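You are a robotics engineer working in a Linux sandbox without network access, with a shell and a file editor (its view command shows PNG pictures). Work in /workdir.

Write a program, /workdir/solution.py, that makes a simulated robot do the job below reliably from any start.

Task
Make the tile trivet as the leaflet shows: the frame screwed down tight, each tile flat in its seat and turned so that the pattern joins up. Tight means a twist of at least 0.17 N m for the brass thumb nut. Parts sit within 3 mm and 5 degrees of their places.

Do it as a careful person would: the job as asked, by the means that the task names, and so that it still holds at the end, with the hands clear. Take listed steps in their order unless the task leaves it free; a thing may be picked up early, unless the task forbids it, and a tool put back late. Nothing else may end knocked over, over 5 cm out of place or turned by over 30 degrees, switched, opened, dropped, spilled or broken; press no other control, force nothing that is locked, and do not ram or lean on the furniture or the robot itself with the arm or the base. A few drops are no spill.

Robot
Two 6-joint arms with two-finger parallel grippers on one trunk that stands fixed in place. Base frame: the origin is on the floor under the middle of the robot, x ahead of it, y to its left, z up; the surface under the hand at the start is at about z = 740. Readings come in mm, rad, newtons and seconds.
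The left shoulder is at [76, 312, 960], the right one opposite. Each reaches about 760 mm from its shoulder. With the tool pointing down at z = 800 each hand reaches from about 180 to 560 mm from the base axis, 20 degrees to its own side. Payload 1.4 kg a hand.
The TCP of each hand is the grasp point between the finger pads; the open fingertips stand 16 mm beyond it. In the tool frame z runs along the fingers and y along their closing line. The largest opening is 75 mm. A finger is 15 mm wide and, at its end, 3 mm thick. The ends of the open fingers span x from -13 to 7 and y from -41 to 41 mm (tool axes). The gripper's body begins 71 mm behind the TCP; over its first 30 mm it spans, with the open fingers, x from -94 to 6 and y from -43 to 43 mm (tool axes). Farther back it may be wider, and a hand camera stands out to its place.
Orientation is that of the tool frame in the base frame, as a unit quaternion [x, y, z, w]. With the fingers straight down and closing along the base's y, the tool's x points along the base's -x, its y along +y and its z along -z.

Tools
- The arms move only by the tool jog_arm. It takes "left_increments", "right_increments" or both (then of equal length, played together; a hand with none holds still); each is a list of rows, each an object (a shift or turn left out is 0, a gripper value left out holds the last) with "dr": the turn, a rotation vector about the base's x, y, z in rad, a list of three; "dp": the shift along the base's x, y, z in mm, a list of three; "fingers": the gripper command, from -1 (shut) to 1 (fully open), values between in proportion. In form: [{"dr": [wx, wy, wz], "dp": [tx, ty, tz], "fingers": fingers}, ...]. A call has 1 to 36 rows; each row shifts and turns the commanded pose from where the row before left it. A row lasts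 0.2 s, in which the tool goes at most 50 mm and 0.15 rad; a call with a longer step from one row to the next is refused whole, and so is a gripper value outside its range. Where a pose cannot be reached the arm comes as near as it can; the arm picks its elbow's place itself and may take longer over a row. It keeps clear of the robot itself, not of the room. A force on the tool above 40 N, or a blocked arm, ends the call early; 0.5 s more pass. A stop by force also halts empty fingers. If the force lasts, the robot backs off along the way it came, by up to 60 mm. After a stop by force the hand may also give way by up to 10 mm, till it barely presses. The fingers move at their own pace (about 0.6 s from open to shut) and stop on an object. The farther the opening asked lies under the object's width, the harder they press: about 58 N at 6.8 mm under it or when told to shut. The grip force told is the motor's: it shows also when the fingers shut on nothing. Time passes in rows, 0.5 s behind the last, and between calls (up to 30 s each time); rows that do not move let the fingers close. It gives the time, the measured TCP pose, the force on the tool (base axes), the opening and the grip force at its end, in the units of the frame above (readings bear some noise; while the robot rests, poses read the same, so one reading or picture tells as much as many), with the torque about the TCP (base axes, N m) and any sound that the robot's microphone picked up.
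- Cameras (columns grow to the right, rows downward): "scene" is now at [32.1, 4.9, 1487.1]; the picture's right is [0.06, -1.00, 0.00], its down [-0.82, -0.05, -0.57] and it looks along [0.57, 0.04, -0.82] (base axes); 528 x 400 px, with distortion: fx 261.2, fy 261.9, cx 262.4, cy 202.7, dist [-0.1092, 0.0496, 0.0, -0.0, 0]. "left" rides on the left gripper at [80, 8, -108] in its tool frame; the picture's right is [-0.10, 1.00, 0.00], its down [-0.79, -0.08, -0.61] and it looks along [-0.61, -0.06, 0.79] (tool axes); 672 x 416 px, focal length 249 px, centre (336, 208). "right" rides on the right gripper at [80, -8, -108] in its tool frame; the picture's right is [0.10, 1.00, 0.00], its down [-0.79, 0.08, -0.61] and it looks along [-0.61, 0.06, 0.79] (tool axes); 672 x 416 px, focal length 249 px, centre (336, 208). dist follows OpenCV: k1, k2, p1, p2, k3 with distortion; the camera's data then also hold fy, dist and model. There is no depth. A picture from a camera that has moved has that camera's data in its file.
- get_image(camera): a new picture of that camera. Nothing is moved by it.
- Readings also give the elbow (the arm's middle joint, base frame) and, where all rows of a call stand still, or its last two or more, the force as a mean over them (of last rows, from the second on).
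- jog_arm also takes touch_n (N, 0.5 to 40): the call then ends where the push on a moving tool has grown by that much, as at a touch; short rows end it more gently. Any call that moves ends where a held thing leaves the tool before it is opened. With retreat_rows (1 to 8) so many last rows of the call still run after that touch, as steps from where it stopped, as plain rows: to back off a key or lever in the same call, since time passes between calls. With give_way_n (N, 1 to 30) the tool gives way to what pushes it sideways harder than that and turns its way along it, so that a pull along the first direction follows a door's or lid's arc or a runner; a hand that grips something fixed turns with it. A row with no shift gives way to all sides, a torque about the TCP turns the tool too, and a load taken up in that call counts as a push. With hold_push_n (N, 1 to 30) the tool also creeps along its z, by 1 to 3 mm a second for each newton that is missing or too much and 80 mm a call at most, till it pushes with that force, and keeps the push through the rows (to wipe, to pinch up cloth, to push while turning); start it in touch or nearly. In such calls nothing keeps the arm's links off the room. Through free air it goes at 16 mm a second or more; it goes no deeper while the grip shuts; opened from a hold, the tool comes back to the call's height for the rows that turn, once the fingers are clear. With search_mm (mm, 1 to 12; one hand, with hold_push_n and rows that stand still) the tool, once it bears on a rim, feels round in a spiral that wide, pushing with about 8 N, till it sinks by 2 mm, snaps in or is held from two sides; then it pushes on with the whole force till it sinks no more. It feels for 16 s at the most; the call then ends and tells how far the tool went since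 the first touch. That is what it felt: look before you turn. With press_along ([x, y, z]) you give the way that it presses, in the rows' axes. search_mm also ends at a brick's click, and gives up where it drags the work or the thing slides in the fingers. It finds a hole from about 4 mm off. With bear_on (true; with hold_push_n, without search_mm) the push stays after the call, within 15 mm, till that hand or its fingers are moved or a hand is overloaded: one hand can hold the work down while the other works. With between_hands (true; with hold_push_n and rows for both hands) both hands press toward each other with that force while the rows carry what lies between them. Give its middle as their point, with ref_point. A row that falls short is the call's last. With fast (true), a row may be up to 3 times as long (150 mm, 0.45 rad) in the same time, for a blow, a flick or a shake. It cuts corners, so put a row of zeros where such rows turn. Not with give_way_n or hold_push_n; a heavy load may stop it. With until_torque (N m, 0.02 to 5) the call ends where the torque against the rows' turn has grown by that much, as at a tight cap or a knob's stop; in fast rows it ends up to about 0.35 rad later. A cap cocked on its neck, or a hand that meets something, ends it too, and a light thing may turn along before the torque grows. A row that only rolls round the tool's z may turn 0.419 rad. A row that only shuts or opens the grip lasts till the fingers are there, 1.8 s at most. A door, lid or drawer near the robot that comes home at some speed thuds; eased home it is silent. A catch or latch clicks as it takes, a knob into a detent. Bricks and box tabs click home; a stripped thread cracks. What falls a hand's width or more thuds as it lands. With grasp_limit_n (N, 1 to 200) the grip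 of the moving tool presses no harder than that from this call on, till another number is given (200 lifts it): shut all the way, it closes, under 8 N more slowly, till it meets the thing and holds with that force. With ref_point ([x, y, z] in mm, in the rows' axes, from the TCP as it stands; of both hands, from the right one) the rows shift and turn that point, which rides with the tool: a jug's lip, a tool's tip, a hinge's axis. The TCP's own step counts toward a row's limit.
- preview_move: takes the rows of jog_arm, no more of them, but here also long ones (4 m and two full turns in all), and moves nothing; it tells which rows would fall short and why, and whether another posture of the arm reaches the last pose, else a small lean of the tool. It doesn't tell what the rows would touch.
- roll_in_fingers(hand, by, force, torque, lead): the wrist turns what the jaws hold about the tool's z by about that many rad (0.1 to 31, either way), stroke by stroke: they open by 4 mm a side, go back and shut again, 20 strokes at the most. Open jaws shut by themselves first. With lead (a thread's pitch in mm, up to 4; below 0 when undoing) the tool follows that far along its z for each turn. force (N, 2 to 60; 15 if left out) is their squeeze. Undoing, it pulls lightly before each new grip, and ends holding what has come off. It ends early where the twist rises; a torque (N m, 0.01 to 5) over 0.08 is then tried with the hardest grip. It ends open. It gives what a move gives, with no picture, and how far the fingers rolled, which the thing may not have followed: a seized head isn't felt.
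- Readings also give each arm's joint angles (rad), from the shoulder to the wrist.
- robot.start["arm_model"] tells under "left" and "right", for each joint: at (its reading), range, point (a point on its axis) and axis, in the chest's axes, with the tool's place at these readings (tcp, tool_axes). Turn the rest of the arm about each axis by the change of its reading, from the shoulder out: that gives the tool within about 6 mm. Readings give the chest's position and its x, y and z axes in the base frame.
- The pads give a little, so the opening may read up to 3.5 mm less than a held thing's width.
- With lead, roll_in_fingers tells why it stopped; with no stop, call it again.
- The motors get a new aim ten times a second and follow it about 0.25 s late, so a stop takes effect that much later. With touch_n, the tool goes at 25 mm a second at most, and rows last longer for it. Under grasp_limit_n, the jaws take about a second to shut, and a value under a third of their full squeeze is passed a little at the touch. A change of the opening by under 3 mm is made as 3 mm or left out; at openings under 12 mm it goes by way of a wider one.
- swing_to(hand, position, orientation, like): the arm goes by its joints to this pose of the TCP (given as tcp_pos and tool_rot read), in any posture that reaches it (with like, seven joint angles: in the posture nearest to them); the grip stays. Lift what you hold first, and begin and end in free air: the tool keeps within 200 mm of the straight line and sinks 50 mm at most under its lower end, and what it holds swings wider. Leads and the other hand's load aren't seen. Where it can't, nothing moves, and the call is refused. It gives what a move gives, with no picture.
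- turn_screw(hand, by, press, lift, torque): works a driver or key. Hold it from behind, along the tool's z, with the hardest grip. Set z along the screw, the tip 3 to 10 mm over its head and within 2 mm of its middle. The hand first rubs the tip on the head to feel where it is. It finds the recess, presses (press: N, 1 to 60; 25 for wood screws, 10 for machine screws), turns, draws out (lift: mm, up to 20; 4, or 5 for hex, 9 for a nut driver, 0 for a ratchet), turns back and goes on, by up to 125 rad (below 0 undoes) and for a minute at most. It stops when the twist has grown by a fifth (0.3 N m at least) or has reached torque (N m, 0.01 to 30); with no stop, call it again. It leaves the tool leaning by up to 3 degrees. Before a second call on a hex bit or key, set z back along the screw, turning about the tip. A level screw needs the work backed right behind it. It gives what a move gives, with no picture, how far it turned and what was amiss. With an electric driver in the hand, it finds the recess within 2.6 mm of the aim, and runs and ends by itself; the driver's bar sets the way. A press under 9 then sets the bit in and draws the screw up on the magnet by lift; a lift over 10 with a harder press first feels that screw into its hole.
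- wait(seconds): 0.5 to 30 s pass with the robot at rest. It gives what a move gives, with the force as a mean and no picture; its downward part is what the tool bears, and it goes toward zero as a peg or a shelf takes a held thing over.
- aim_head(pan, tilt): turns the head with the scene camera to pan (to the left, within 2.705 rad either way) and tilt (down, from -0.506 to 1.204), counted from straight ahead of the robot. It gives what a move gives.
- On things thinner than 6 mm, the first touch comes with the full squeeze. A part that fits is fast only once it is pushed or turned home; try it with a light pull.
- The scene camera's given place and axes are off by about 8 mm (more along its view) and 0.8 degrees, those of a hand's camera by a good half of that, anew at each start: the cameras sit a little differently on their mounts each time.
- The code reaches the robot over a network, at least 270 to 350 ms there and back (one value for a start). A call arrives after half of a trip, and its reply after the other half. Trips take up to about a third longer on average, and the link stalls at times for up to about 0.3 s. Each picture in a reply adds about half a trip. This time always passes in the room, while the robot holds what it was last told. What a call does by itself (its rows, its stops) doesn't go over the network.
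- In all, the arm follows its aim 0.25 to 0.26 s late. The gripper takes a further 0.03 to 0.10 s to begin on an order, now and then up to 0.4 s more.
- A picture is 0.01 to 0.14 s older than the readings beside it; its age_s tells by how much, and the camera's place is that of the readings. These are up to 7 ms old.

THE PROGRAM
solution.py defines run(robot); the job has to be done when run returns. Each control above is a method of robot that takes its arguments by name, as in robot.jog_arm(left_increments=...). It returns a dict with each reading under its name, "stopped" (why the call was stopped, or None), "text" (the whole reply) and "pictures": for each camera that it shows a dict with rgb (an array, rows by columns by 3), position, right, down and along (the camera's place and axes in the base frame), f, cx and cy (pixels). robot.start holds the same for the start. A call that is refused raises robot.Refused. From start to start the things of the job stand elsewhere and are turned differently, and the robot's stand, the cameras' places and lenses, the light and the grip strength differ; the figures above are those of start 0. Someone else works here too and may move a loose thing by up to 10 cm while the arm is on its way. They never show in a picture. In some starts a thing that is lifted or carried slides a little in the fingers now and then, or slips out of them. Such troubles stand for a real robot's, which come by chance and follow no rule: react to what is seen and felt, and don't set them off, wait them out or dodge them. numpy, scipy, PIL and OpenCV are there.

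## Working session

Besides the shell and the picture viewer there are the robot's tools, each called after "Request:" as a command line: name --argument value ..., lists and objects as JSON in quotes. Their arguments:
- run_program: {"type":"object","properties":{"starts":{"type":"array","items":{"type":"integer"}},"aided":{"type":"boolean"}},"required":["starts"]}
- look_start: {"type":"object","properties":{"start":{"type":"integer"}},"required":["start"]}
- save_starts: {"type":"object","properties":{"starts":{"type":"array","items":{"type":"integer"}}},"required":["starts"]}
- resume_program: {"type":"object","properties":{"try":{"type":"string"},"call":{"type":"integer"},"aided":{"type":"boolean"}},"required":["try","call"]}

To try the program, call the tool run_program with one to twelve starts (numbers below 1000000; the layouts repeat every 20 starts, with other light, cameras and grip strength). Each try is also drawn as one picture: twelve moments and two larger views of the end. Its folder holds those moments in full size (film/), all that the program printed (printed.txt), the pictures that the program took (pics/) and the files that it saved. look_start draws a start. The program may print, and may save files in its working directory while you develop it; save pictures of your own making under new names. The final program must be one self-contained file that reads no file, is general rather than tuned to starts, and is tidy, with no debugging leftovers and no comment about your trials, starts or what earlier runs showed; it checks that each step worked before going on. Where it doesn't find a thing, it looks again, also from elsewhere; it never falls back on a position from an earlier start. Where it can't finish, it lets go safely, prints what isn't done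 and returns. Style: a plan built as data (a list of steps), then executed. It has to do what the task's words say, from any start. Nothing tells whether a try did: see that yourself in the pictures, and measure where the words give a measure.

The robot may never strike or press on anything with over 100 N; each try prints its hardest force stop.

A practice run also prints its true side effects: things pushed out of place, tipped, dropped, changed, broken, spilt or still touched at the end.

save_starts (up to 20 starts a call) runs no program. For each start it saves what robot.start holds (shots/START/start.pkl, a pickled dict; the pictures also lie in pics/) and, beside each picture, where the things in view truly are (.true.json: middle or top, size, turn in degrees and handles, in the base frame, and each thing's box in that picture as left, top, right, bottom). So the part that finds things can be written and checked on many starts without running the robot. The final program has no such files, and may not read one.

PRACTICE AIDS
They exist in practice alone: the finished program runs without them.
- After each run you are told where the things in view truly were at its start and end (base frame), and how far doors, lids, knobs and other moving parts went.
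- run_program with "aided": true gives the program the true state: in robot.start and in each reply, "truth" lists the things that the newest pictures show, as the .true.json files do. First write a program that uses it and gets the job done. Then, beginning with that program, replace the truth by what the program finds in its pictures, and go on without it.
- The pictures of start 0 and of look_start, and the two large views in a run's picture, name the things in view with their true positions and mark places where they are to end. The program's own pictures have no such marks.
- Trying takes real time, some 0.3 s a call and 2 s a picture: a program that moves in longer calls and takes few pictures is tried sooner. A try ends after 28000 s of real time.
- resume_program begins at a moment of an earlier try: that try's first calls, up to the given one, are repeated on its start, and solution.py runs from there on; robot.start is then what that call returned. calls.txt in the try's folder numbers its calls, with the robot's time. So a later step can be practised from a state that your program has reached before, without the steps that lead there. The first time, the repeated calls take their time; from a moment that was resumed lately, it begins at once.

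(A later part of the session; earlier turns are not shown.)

```bash
cd /workdir; wc -l src/*.py *.py; ls runs | tail -30
```

```text
    74 src/a_base.py
   259 src/b_arm.py
   374 src/c_render.py
   119 src/d_models.py
    66 src/e_spot.py
   119 src/f_hand.py
   194 src/g_route.py
    27 src/h_plan.py
   184 src/i_eyes.py
   196 src/j_work.py
     3 src/k_run.py
    12 build.py
    39 bun.py
    18 bun2.py
    24 bun3.py
    18 bunlib.py
    24 calib.py
    14 cmp.py
    65 devlib.py
    10 e1.py
    19 e2.py
    22 e3.py
    26 ex1.py
    18 ex2.py
    27 ex3.py
    25 ex4.py
    20 ex5.py
    38 exlib.py
     5 hdr.py
    13 id.py
    27 kfit.py
    26 kin.py
    25 kin0.py
    17 lag.py
    14 mm.py
    74 models0.py
    14 mont.py
    20 off.py
    18 ov.py
  1700 solution.py
    15 t.py
    29 t2.py
    12 t3.py
    13 tr.py
    13 walls.py
  4069 total
002_start1
003_start0
004_start0
005_start20
006_start0
007_start2
007_start3
008_start0
008_start1
009_start0
009_start1
009_start13
010_start0
010_start13
011_start0
011_start13
012_start0
012_start1
012_start11
012_start13
013_start0
013_start11
013_start13
013_start3
```

```bash
cd /workdir; cat src/a_base.py src/b_arm.py
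```

```text
"""Builds the tile trivet: rails, thumb nuts and tiles, each guided by the hand cameras."""
import functools
import itertools
from dataclasses import dataclass, field

import cv2
import numpy as np
from numpy.lib.stride_tricks import sliding_window_view
from scipy.optimize import least_squares
from scipy.spatial import ConvexHull
from scipy.spatial.transform import Rotation

# ---------------------------------------------------------------- poses (4 x 4, mm)

DEG = np.pi / 180


def pose(p=(0, 0, 0), R=None):
    T = np.eye(4)
    T[:3, 3] = p
    if R is not None:
        T[:3, :3] = R
    return T


def shift(x=0.0, y=0.0, z=0.0):
    return pose((x, y, z))


def turn(x=0.0, y=0.0, z=0.0):
    return pose(R=cv2.Rodrigues(np.array([x, y, z], float))[0])


def inv(T):
    return pose(-T[:3, :3].T @ T[:3, 3], T[:3, :3].T)


def apply(T, points):
    return np.asarray(points, float) @ T[:3, :3].T + T[:3, 3]


def rotvec(R):
    return Rotation.from_matrix(R[:3, :3]).as_rotvec()


def gap(A, B):
    """Shift and turn that take pose B to pose A, in the axes that both are given in."""
    return np.r_[A[:3, 3] - B[:3, 3], rotvec(A[:3, :3] @ B[:3, :3].T)]


def moved(T, d):
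    """The inverse of gap: T shifted by d[:3] and turned about its own origin by d[3:]."""
    return pose(T[:3, 3] + d[:3], turn(*d[3:])[:3, :3] @ T[:3, :3])


def blend(A, B, t):
    return moved(A, gap(B, A) * t)


def yaw_of(T):
    return np.arctan2(T[1, 0] - T[0, 1], T[0, 0] + T[1, 1])


def tilt_of(T):
    return np.arccos(np.clip(T[2, 2], -1, 1))


def wrap(a, period=2 * np.pi):
    return (a + period / 2) % period - period / 2


def norm(v):
    return float(np.linalg.norm(v))


# ---------------------------------------------------------------- arm geometry
# Joints: base yaw, shoulder, elbow, wrist pitch, wrist side, roll.

SIDE = {"left": 1.0, "right": -1.0}
UPPER_ARM, FOREARM, ELBOW_BEND = 264.0, float(np.hypot(245, 60)), float(np.arctan2(60, 245))
WRIST, HAND, TCP_OFFSET, SHOULDER_OFFSET = 74.05, 166.3, 44.0, 20.0
JOINT_LOW = np.array([-2.5, -1.5, 0.40, -1.53, -1.53, -2.05])
JOINT_HIGH = np.array([2.5, 2.05, 3.05, 1.53, 1.53, 2.05])
FINGERS_DOWN = turn(y=np.pi)
TIP = np.array([6.0, 0.0, 16.0])  # the corner of the fingertips that is lowest when the hand leans outward
FULL_OPENING = 75.0


def base_of(name):
    return np.array([60.0, 300.0 * SIDE[name], 960.0])


def forward(name, q):
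    fore, lean = q[1] + q[2] - ELBOW_BEND, np.pi - q[1] - q[2] - q[3]
    out = SHOULDER_OFFSET + UPPER_ARM * np.sin(q[1]) + FOREARM * np.sin(fore) + WRIST * np.sin(lean)
    up = UPPER_ARM * np.cos(q[1]) + FOREARM * np.cos(fore) - WRIST * np.cos(lean)
    R = (turn(z=q[0]) @ turn(y=-lean) @ turn(x=q[4]) @ FINGERS_DOWN @ turn(z=q[5]))[:3, :3]
    return pose(base_of(name) + [out * np.cos(q[0]), out * np.sin(q[0]), up] + R @ [TCP_OFFSET, 0, HAND], R)


def inverse(name, T):
    """Joint angles for a tool pose; the elbow comes out straight where the pose is too far away."""
    wrist = T[:3, 3] - T[:3, :3] @ [TCP_OFFSET, 0, HAND] - base_of(name)
    yaw = np.arctan2(wrist[1], wrist[0])
    local = turn(z=-yaw) @ T
    side, lean = np.arcsin(np.clip(local[1, 2], -1, 1)), np.arctan2(local[0, 2], -local[2, 2])
    roll = yaw_of((turn(y=-lean) @ turn(x=side) @ FINGERS_DOWN).T @ pose(R=local[:3, :3]))
    out = np.hypot(wrist[0], wrist[1]) - SHOULDER_OFFSET - WRIST * np.sin(lean)
    up = wrist[2] + WRIST * np.cos(lean)
    bend = np.arccos(np.clip((out ** 2 + up ** 2 - UPPER_ARM ** 2 - FOREARM ** 2) / (2 * UPPER_ARM * FOREARM), -1, 1))
    shoulder = np.arctan2(out, up) - np.arctan2(FOREARM * np.sin(bend), UPPER_ARM + FOREARM * np.cos(bend))
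    elbow = bend + ELBOW_BEND
    return np.array([yaw, shoulder, elbow, np.pi - lean - shoulder - elbow, side, roll])


def joint_margin(q):
    return float(min((q - JOINT_LOW).min(), (JOINT_HIGH - q).min()))


def jacobian(pose_of, q):
    T = pose_of(q)
    return np.column_stack([gap(pose_of(q + 1e-5 * axis), T) / 1e-5 for axis in np.eye(6)])


def hand_pose(tip, azimuth, lean):
    """The tool pose with the fingertips' corner at tip, the fingers leaning toward the azimuth."""
    return pose(tip) @ turn(z=azimuth) @ turn(y=-lean) @ FINGERS_DOWN @ pose(-TIP)


def bearing(name, point):
    d = np.asarray(point)[:2] - base_of(name)[:2]
    return np.arctan2(d[1], d[0])


def gravity_load(q):
    """The weight's moment on shoulder and elbow, as a share of that of the outstretched arm."""
    fore = np.sin(q[1] + q[2] - ELBOW_BEND)
    return np.array([0.55 * np.sin(q[1]) + 0.45 * np.sin(fore), fore])


# ---------------------------------------------------------------- moving a soft arm with friction

FRICTION = np.array([[7, 10, 14, 22, 19, 13], [7, 13, 19, 22, 19, 13]]) * 1e-3  # rad trailed, going up and down
LOAD_FRICTION = np.outer([28e-3, 36e-3], np.eye(6)[1])  # added at the shoulder under the full weight
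RUNNING_FRICTION = np.array([3, 2, 2, 5, 6, 6]) * 1e-3  # added in long moves
BREAKAWAY = np.array([2.2, 1.45, 1.7, 1.6, 1.3, 1.45])  # the least pulse that moves a joint, over its friction
PULSE_GAIN = np.array([0.45, 0.7, 0.9, 0.5, 0.3, 0.38])  # how far it moves for what the pulse has beyond that
SCATTER = np.array([1.5, 3.5, 6.0, 2.5, 1.3, 1.3]) * 1e-3  # how exactly it makes a small step
LONGEST_PULSE = 0.016
STIFFNESS = np.array([80.0, 80.0, 80.0, 10.0, 10.0, 10.0]) * 1e3  # N mm / rad
SHOULDER = np.eye(6)[1]
SUBSETS = [np.array(s) for s in itertools.product((False, True), repeat=6) if any(s)]


class Trouble(Exception):
    """A step did not work out; the plan may try it again."""


class Lost(Trouble):
    """A part is not where it was believed to be."""


class Arm:
    """One arm: its readings, its calibration, and moves that allow for the joints' friction."""

    def __init__(self, robot, name):
        self.robot, self.name = robot, name
        self.calibration = np.zeros(11)  # joint zeros, sag of shoulder and elbow, shift of the base
        self.boost = np.zeros((2, 6))  # what pulses have lacked lately, going up and down
        self.read(robot.start)
        self.command = self.q.copy()

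    def read(self, reply):
        s = SIDE[self.name]
        a = np.array(reply[self.name + "_joint angles"])
        q = np.array([-s * a[0], a[1], a[3], a[4], s * (a[5] - np.pi / 2), -s * a[6]])
        told = pose(reply[self.name + "_tcp_pos"], Rotation.from_quat(reply[self.name + "_tool_rot"]).as_matrix())
        weight = 1 / np.array([0.1, 0.1, 0.1, 1e-3, 1e-3, 1e-3])
        J = jacobian(lambda j: forward(self.name, j), q) * weight[:, None]
        self.q = q + np.linalg.solve(J.T @ J + np.eye(6) / 1e-3 ** 2, J.T @ (gap(told, forward(self.name, q)) * weight))
        self.opening = reply[self.name + "_opening"]
        self.reply = reply

    def true_pose(self, q, calibration=None):
        c = self.calibration if calibration is None else calibration
        return pose(c[8:]) @ forward(self.name, q + self.joint_errors(q, c))

    @staticmethod
    def joint_errors(q, c):
        return c[:6] + np.r_[0, c[6:8] * gravity_load(q), 0, 0, 0]

    @property
    def tool(self):
        return self.true_pose(self.q)

    def joints_for(self, T):
        q = inverse(self.name, pose(-self.calibration[8:]) @ T)
        return q - self.joint_errors(q - self.calibration[:6], self.calibration)

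    def margin(self, T):
        """How far (rad) the joints stay from their ends, with the command that holds them there."""
        true_bend = inverse(self.name, pose(-self.calibration[8:]) @ T)[2]
        return min(joint_margin(self.joints_for(T)) - 0.03, true_bend - JOINT_LOW[2])

    def lead(self, q, direction):
        """How far the command has to run ahead of joints that move in these directions."""
        width = FRICTION + LOAD_FRICTION * abs(gravity_load(q)[0])
        return direction * np.where(direction > 0, width[0], width[1])

    def send(self, commands, fingers=None, **options):
        """Plays joint commands as rows; fingers maps the index of a command to an opening."""
        rows, last = [], self.command
        for index, command in enumerate(commands):
            command = np.clip(command, JOINT_LOW, JOINT_HIGH)
            whole = gap(forward(self.name, command), forward(self.name, last))
            count = int(max(norm(whole[:3]) / 45, norm(whole[3:]) / 0.14)) + 1
            poses = [forward(self.name, q) for q in np.linspace(last, command, count + 1)]
            steps = [gap(b, a) for a, b in zip(poses, poses[1:])]
            new = [{"dp": d[:3].tolist(), "dr": d[3:].tolist()} for d in steps]
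            if fingers and index in fingers:
                new[0]["fingers"] = float(np.clip(2 * fingers[index] / FULL_OPENING - 1, -1, 1))
            rows += new
            last = command
        self.command = last
        for first in range(0, len(rows), 36):
            self.read(self.robot.jog_arm(**{self.name + "_increments": rows[first:first + 36]}, **options))
            if self.reply["stopped"]:
                why = self.reply["stopped"]
                self.take_command()
                raise Trouble(f"the {self.name} arm was stopped: {why}")

    def take_command(self):
        """After a stop the commanded pose is unknown: set it anew, a little above where the hand is."""
        self.command = self.q.copy()
        for lift in (10, 30, 0):
            q = np.clip(inverse(self.name, shift(z=lift) @ forward(self.name, self.q)), JOINT_LOW + 0.05, JOINT_HIGH - 0.05)
            T = forward(self.name, q)
            try:
                self.read(self.robot.swing_to(hand=self.name, position=T[:3, 3].tolist(),
                                              orientation=Rotation.from_matrix(T[:3, :3]).as_quat().tolist()))
            except self.robot.Refused:
                continue
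            self.command = q
            return

    def leading(self, path, start):
        """Commands that make the joints follow the path from start on."""
        steps = np.diff([start] + list(path), axis=0)
        running = RUNNING_FRICTION * np.clip(np.abs(steps).sum(0) / 0.12, 0, 1)
        directions = np.clip(steps / 1.5e-3, -1, 1)
        return [q + self.lead(q, direction) + running * direction for q, direction in zip(path, directions)]

    def line(self, start, goal, step=40.0, spin=0.13):
        """Joint waypoints along a straight line of the tool, slower toward its end."""
        whole = gap(goal, start)
        count = max(norm(whole[:3]) / step, norm(whole[3:]) / spin, 1e-3)
        ease = [count - left for left in (0.75, 0.2) if left < count]
        marks = (list(np.linspace(0, ease[0], int(np.ceil(ease[0])) + 1)[1:-1]) if ease else []) + ease + [count]
        return [self.joints_for(blend(start, goal, mark / count)) for mark in marks]

    def follow(self, path, opening=None, opening_at=0):
        """Runs along joint waypoints and leaves the command where it holds the joints still."""
        commands = self.leading(path, self.q)
        self.boost *= 0.8
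        self.send(commands + [commands[-1]] * 2 + [path[-1]], None if opening is None else {opening_at: opening})

    def nudge(self, change):
        """A small step of some joints while the others stay stuck: a short pulse that just frees them."""
        start, direction = self.q, np.sign(change)
        if np.abs(change).max() > LONGEST_PULSE:
            return self.follow([start + change])
        ways = np.array([direction > 0, direction < 0])
        pulse = BREAKAWAY * self.lead(start, direction) + 0.85 * change / PULSE_GAIN + direction * (self.boost * ways).sum(0)
        self.send([start + pulse, start + change])
        short = (start + 0.85 * change - self.q) * direction
        self.boost = np.clip(self.boost + ways * np.clip(0.5 * short / PULSE_GAIN, -4e-3, 4e-3), -8e-3, 14e-3)

    def fall(self, part):
        """How something in the hand moves for each mm that the shoulder alone lifts it."""
        way = gap(self.true_pose(self.q + 1e-4 * SHOULDER) @ part, self.tool @ part)
        return way / way[2]

    def sink(self, depth):
        """Lowers the hand with the shoulder alone: how far is not exact, but the way is."""
        self.follow([self.q + SHOULDER * depth / norm(self.tool[:2, 3] - base_of(self.name)[:2])])

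    def wiggle(self, press, sway, turns=2):
        """Bears down with so many newtons and sways the wrist in a circle, so that a part finds its way."""
        start, out = self.q, norm(self.tool[:2, 3] - base_of(self.name)[:2])
        down = self.lead(start, SHOULDER) + SHOULDER * press * out / STIFFNESS[1]
        width = self.lead(start, np.ones(6)) * 1.25 + sway / np.array([np.inf, np.inf, np.inf, 240, 170, 250])
        angles = np.arange(8 * turns) * np.pi / 4
        rounds = [start + down + width * [0, 0, 0, np.cos(a), np.sin(a), np.sin(1.5 * a)] for a in angles]
        self.send(rounds + [start + down] * 2 + [start])
        self.send([self.q])

    def best_step(self, goal, part, weight):
        """The joint step expected to leave the least weighted error of a point that the hand carries."""
        error = weight @ gap(goal @ part, self.tool @ part)
        J = weight @ jacobian(lambda q: self.true_pose(q) @ part, self.q)
        noise = (J ** 2).sum(0) * SCATTER ** 2
        best = (error @ error, np.zeros(6))
        for used in SUBSETS:
            A = J[:, used]
            step = np.linalg.solve(A.T @ A + np.eye(used.sum()) * 0.03 / 0.03 ** 2, A.T @ error)
            cost = norm(error - A @ step) ** 2 + noise[used].sum()
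            if cost < best[0]:
                best = (cost, np.zeros(6))
                best[1][used] = step
        return best[1]

    def miss(self, goal, part, weight):
        return float(np.abs(weight @ gap(goal @ part, self.tool @ part)).max())

    def settle(self, goal, weight, part=pose(TIP), tries=5):
        """Brings the tool to the goal, going by the readings, till the weighted error is under one."""
        for _ in range(tries):
            if self.miss(goal, part, weight) < 1:
                return True
            step = self.best_step(goal, part, weight)
            if not step.any():
                break
            self.nudge(step)
        return self.miss(goal, part, weight) < 1

    def set_fingers(self, opening, rows=3, **options):
        self.send([self.command] * rows, {0: opening}, **options)


def tolerance(frame, mm, degrees):
    """Weights for errors, from what is allowed along and about the axes of a frame."""
    return np.diag(1 / np.r_[mm, np.array(degrees) * DEG]) @ np.kron(np.eye(2), frame[:3, :3].T)
```

```bash
cd /workdir; cat src/f_hand.py src/g_route.py src/h_plan.py
```

```text
# ---------------------------------------------------------------- a hand with its camera

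SAFE_Z = 805.0  # clear of everything on the bench
BULK = np.array([[83, 0, -112, 18], [-44, 0, -95, 62], [-44, 0, -166, 55], [-44, 0, -230, 55]])  # camera, body, wrist: x, y, z, radius
PARKING = {"left": 400.0, "right": -490.0}  # y at which a hand waits, out of the scene camera's view
BODY_ROW = 270  # from this row on a hand's picture shows the gripper's body
COARSE, FINE = ((2, 6), (1, 5), (1, 3)), ((1, 4), (1, 3))


@functools.lru_cache(16)
def hand_points(opening):
    """Points on the fingers' lower edges and balls for the rest of the hand, with their radii."""
    z = np.array([16, 13, 10, 6, 2, -4, -12.9])
    share = (16 - z) / 28.9
    near = np.c_[6 + 0 * z, 1.92 + 5.44 * share, z]
    far = np.c_[-5 - 26.5 * share, 1.92 + 1.1 * share, z]
    outer = np.r_[near, far, [[0.5, 1.92, 16], [6, 16, -35], [6, 26, -57], [-69, 10, -57]]]
    one = np.r_[outer, outer[:15] * [1, 0, 1]] + [0, opening / 2, 0]
    return np.r_[one, one * [1, -1, 1], BULK[:, :3]], np.r_[np.zeros(2 * len(one)), BULK[:, 3]]


def corners_of(kind):
    return np.array(list(itertools.product((-0.5, 0.5), repeat=3))) * kind.size


def prior_in(frame, mm, degrees):
    """The information on a pose that is known so well along and about the axes of a frame."""
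    weight = tolerance(frame, mm, degrees)
    return weight.T @ weight


class Hand(Arm):
    """An arm that sees: it knows where its camera sits and where the part in its fingers is."""

    def __init__(self, robot, name):
        super().__init__(robot, name)
        self.mount = inv(forward(name, self.q)) @ make_view(robot.start["pictures"][name]).camera
        self.parking = PARKING[name]
        self.sightings = []  # (joints, fit of the base)
        self.board = None  # the base's pose as last seen from about here
        self.held, self.hold = None, None  # the part, and its pose in the tool's frame

    def picture(self):
        view = make_view(self.robot.get_image(camera=self.name)["pictures"][self.name])
        view.camera = self.tool @ self.mount
        view.clear[BODY_ROW:] = False
        return view

    def look(self):
        """A picture with the fingers masked out."""
        view = self.picture()
        fingers = np.zeros(view.clear.shape, np.uint8)
        for points in finger_points(self.opening):
            outline = cv2.convexHull(np.float32(view.project(apply(inv(self.mount), points))))
            cv2.fillConvexPoly(fingers, np.int32(np.rint(outline)), 1)
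        view.clear &= cv2.dilate(fingers, np.ones((3, 3))) == 0
        return view

    def find_mount(self):
        """Finds the camera's true place from where it sees the open fingers."""
        view, faces = self.picture(), finger_faces(self.opening)
        nominal = inv(self.mount)
        found = fit(view, search(view, nominal, faces, 24, 2), faces, loose_prior(5, 0.5), COARSE, expected=nominal)
        if found.agree < 0.6:
            raise Trouble(f"the {self.name} camera does not show the fingers clearly")
        self.mount = inv(found.T)

    def calibrate(self, board):
        """Fits the arm's own errors to the sightings of the base."""
        spread = np.r_[np.full(6, 0.03), 0.02, 0.02, 20, 20, 4, np.full(3, 0.004)]
        slack = np.diag(np.r_[np.full(3, 1.0), np.full(3, 0.003)] ** 2)
        weights = [np.linalg.cholesky(np.linalg.inv(found.cov + slack)).T for _, found in self.sightings]

        def mount_for(c):
            return pose(TIP) @ turn(*c[11:]) @ pose(-TIP) @ self.mount

        def errors(x):
            c = x * spread
            return np.concatenate([x] + [weight @ gap(inv(self.true_pose(q, c[:11]) @ mount_for(c)) @ board, found.T)
                                         for weight, (q, found) in zip(weights, self.sightings)])

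        best = least_squares(errors, np.zeros(14), loss="soft_l1", f_scale=2).x * spread
        self.calibration = best[:11]
        return mount_for(best)

    def lowest(self, T):
        """The height of the lowest point of the hand and its load at a tool pose."""
        points, radii = hand_points(self.opening)
        heights = apply(T, points)[:, 2] - radii
        if self.held:
            heights = np.r_[heights, apply(T @ self.hold, corners_of(self.held.kind))[:, 2]]
        return heights.min()

    def raised(self, T):
        return shift(z=max(0.0, SAFE_Z - self.lowest(T))) @ T

    def reach(self, goal, opening=None, step=12.0):
        self.follow(self.line(self.tool, goal, step), opening)

    def travel(self, goal, opening=None, over=True):
        """Up, across above everything on the bench, and down to the goal."""
        start = self.tool
        if not over:
            return self.reach(goal, opening)
        self.board = None
        above_start, above_goal = self.raised(start), self.raised(goal)
        first, last = self.joints_for(above_start), self.joints_for(above_goal)
        count = int(max(np.abs(last - first) / [0.07, 0.07, 0.07, 0.12, 0.12, 0.12])) + 2
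        shares = (1 - np.cos(np.linspace(0, np.pi, count + 1)[1:])) / 4 + np.linspace(0, 0.5, count + 1)[1:]
        across = [self.joints_for(self.raised(self.true_pose(first + (last - first) * share))) for share in shares]
        up = self.line(start, above_start, 20) if above_start[2, 3] > start[2, 3] else []
        down = self.line(above_goal, goal, 15) if above_goal[2, 3] > goal[2, 3] else []
        self.follow(up + across + down, opening, len(up))

    def park(self):
        goal = hand_pose((240, self.parking, 985), 0.3 * SIDE[self.name], 15 * DEG)
        if norm(gap(goal, self.tool)[:3]) > 25:
            self.travel(goal, None if self.held else FULL_OPENING)

# ---------------------------------------------------------------- choosing hands, grips and routes


@dataclass(eq=False)
class Part:
    """A part and its pose as last seen; seat is where it has been fitted."""
    kind: Kind
    T: np.ndarray
    seat: object = None
    failures: int = 0


@dataclass(eq=False)
class Seat:
    """Where a part belongs, in the base's frame, and the height at which it begins to enter."""
    name: str
    kind: Kind
    T: np.ndarray
    entry: float


@dataclass(eq=False)
class Grip:
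    """The tool's pose in a part's frame; a rough grip is not square and only good for fetching."""
    tool: np.ndarray
    width: float
    cost: float
    rough: bool = False

    @property
    def opening(self):
        return min(self.width + 14, FULL_OPENING)


@functools.cache
def grips_for(kind):
    """The ways to hold a part, leaving out those that its symmetry repeats."""
    made = []

    def add(azimuth, lean, back, height, cost=0.0, rough=False):
        tip = (-back - 6 * max(0, 1 - lean / 45), 0, height - kind.size[2] / 2)
        tool = turn(z=azimuth * DEG) @ hand_pose(tip, 0, lean * DEG)
        made.append(Grip(tool, 68.0 if rough else kind.size[1], cost + ((lean - 12) / 25) ** 2, rough))

    if kind in RAILS:
        for lean, back in itertools.product((10, 22, 34, 44), (27, 42, 60)):
            add(0, lean, back, 2.6, (back / 50) ** 2)
    elif kind is NUT:
        for lean, back in ((0, 0), (12, 0), (24, 0), (33, 0), (40, 0), (46, 0), (48, 4)):
            add(0, lean, back, 5.5, back / 2)
    else:
        for azimuth in range(0, round(kind.period / DEG), 90):
            for lean, back, height in itertools.product((0, 12, 24, 33, 40, 46), (0, 10), (3.5, 7.5)):
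                add(azimuth, lean, back, height, back / 8 + (height > 5) * 0.7)
            for skew, lean, back in itertools.product((0, 15, 30, 45, 60, 75), (40, 49), (8, 19)):
                add(azimuth + skew, lean, back, 4, 3 + back / 8, rough=True)
    return made


class Obstacles:
    """Boxes, given as (pose, half sizes), that a hand has to stay clear of."""

    def __init__(self, boxes):
        self.inverse = np.array([inv(T) for T, _ in boxes])
        self.half = np.array([half for _, half in boxes], float)

    def distances(self, points):
        local = np.einsum("nij,pj->npi", self.inverse[:, :3, :3], points) + self.inverse[:, None, :3, 3]
        beyond = np.abs(local) - self.half[:, None]
        return (np.linalg.norm(np.maximum(beyond, 0), axis=2) + np.minimum(beyond.max(2), 0)).min(0)

    def clearance(self, tool, opening):
        points, radii = hand_points(opening)
        return (self.distances(apply(tool, points)) - radii).min()


def fixture_boxes(board):
    def block(xs, ys, top):
        return board @ shift(np.mean(xs), np.mean(ys), top - BOARD_Z - 50), (np.ptp(xs) / 2, np.ptp(ys) / 2, 50)

    whole, half, jig = (-1000, 1000), (-BOARD_HALF, BOARD_HALF), (-BOARD_HALF - 10, BOARD_HALF + 10)
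    boxes = [block(whole, whole, TABLE_Z), block(MAT_X, MAT_Y, MAT_Z), block(half, half, BOARD_Z),
             block(jig, (-74, 74), MAT_Z + 6), block((-14, 14), jig, MAT_Z + 6)]
    for a, b in SIGNS:
        boxes.append(block((a * STUD - 4, a * STUD + 4), (b * STUD - 4, b * STUD + 4), BOARD_Z + STUD_HEIGHT))
    wall = (board @ shift(y=WALL_Y + 500), (1000, 500, 1000))
    return boxes + [block(xs, BATTENS_Y, BATTEN_TOP) for xs in BATTENS_X] + [wall]


def part_box(part):
    margin = 0 if part.seat else 2.5
    return part.T, np.array(part.kind.size) / 2 + [margin, margin, margin / 2]


def reach_cost(hand, tool):
    """Nothing in a comfortable posture, more near the joints' ends, infinite beyond them."""
    margin, elbow = hand.margin(tool), hand.joints_for(tool)[2]
    return np.inf if margin < 0.01 else 3 * max(0.0, 1 - margin / 0.3) ** 2 + 4 * max(0.0, (1 - elbow) / 0.4) ** 2


def twins(kind, T):
    return [T @ turn(z=angle) for angle in np.arange(0, 2 * np.pi - 1e-6, kind.period)]


def tipped(kind):
    """How a part may be tipped as it enters, with the cost: a rail can go on its studs a little aslant."""
    angles = [0] + [s * a for a in range(4, 21, 2) for s in (1, -1)] if kind is LIGHT_RAIL else [0]
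    return [(shift(z=-5.5) @ turn(x=angle * DEG) @ shift(z=5.5), (angle / 11) ** 2) for angle in angles]


def drop_height(obstacles, tool, grip):
    """How far above its seat a part has to be let go for the opening fingers to stay clear."""
    return next((lift for lift in np.arange(0, 8, 0.5)
                 if obstacles.clearance(shift(z=lift) @ tool, grip.width + 5) > 0.7), np.inf)


def stroke_ends(hand, nut, tool):
    """How far the hand can swing about a nut's axis from a pose: back, and in the screwing sense."""
    ends = []
    for sense in (1, -1):
        angle = 0
        while angle < 110 and hand.margin(nut @ turn(z=sense * (angle + 10) * DEG) @ inv(nut) @ tool) > 0.06:
            angle += 10
        ends.append(angle * DEG)
    return ends


@dataclass
class Options:
    """For each hand and grip the cost of holding a part at a place, and the part's pose that is meant."""
    cost: np.ndarray
    poses: dict


def options(hands, kind, T, obstacles, seated=False):
    grips = grips_for(kind)
    found = Options(np.full((len(hands), len(grips)), np.inf), {})
    ways = itertools.product(enumerate(hands), enumerate(grips), twins(kind, T), tipped(kind)[:None if seated else 1])
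    for (h, hand), (g, grip), place, (tip, cost) in ways:
        tool = place @ tip @ grip.tool
        if seated and grip.rough or np.cos(yaw_of(tool @ FINGERS_DOWN) - bearing(hand.name, tool[:, 3])) < -0.5:
            continue
        cost += reach_cost(hand, tool)
        if cost >= found.cost[h, g]:
            continue
        if not seated:
            clearance = obstacles.clearance(tool, grip.opening)
            cost += np.inf if clearance < 0.8 else max(0.0, 2.5 - clearance)
        elif kind is NUT:
            stroke = stroke_ends(hand, place, tool)[1]
            cost += np.inf if stroke < 35 * DEG else max(0.0, 2 - stroke)
        else:
            cost += drop_height(obstacles, tool, grip) * 0.6
        cost += 0.1 * (1 - np.cos(yaw_of(tool @ FINGERS_DOWN) - bearing(hand.name, tool[:, 3])))
        if cost < found.cost[h, g]:
            found.cost[h, g], found.poses[h, g] = cost, place
    return found


@dataclass
class Move:
    """One carry: take the part at start, and bring it to end, which may be its seat."""
    cost: float
    hand: Hand = None
    grip: Grip = None
    start: np.ndarray = None
    end: np.ndarray = None
    final: bool = False


def best_move(hands, kind, here, there):
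    grips = grips_for(kind)
    total = here.cost + there.cost + [grip.cost for grip in grips] + 3
    h, g = np.unravel_index(total.argmin(), total.shape)
    if not np.isfinite(total[h, g]):
        return Move(np.inf)
    return Move(total[h, g], hands[h], grips[g], here.poses[h, g], there.poses[h, g])


def first_move(hands, kind, here, seat, stops):
    """The first carry of the cheapest way to a seat, with up to two changes of grip on the table."""
    direct = best_move(hands, kind, here, seat)
    direct.final = True
    if direct.cost < 9:
        return direct
    stops = stops()
    last = [best_move(hands, kind, stop, seat).cost for stop in stops]
    moves = [direct]
    for stop, rest in zip(stops, last):
        move = best_move(hands, kind, here, stop)
        move.cost += min([rest] + [best_move(hands, kind, stop, other).cost + cost for other, cost in zip(stops, last)])
        moves.append(move)
    return min(moves, key=lambda move: move.cost)

# ---------------------------------------------------------------- the seats

def rail_seat(name, kind, x, y):
    return Seat(name, kind, shift(x * STUD, y * STUD, 5.5) @ turn(z=abs(x) * np.pi / 2), STUD_HEIGHT - 5.5 * abs(y))


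def nut_seat(name, x, y):
    return Seat(name, NUT, shift(x * STUD, y * STUD, 19), STUD_HEIGHT - 11)


def tile_seat(name, x, y):
    kind = TILES[abs(x) + abs(y)]
    outward = np.arctan2(y, x) - (np.pi / 4 if kind is CORNER_TILE else 0)
    return Seat(name, kind, shift(x * PITCH, y * PITCH, 6) @ turn(z=outward), RIB_HEIGHT if kind is MIDDLE_TILE else 12)


SEATS = [
    rail_seat("far rail", LIGHT_RAIL, 1, 0), rail_seat("near rail", LIGHT_RAIL, -1, 0),
    rail_seat("left rail", DARK_RAIL, 0, 1), rail_seat("right rail", DARK_RAIL, 0, -1),
    nut_seat("far left nut", 1, 1), nut_seat("far right nut", 1, -1),
    nut_seat("near left nut", -1, 1), nut_seat("near right nut", -1, -1),
    tile_seat("middle tile", 0, 0),
    tile_seat("far tile", 1, 0), tile_seat("left tile", 0, 1), tile_seat("right tile", 0, -1), tile_seat("near tile", -1, 0),
    tile_seat("far left tile", 1, 1), tile_seat("far right tile", 1, -1),
    tile_seat("near left tile", -1, 1), tile_seat("near right tile", -1, -1),
]
```

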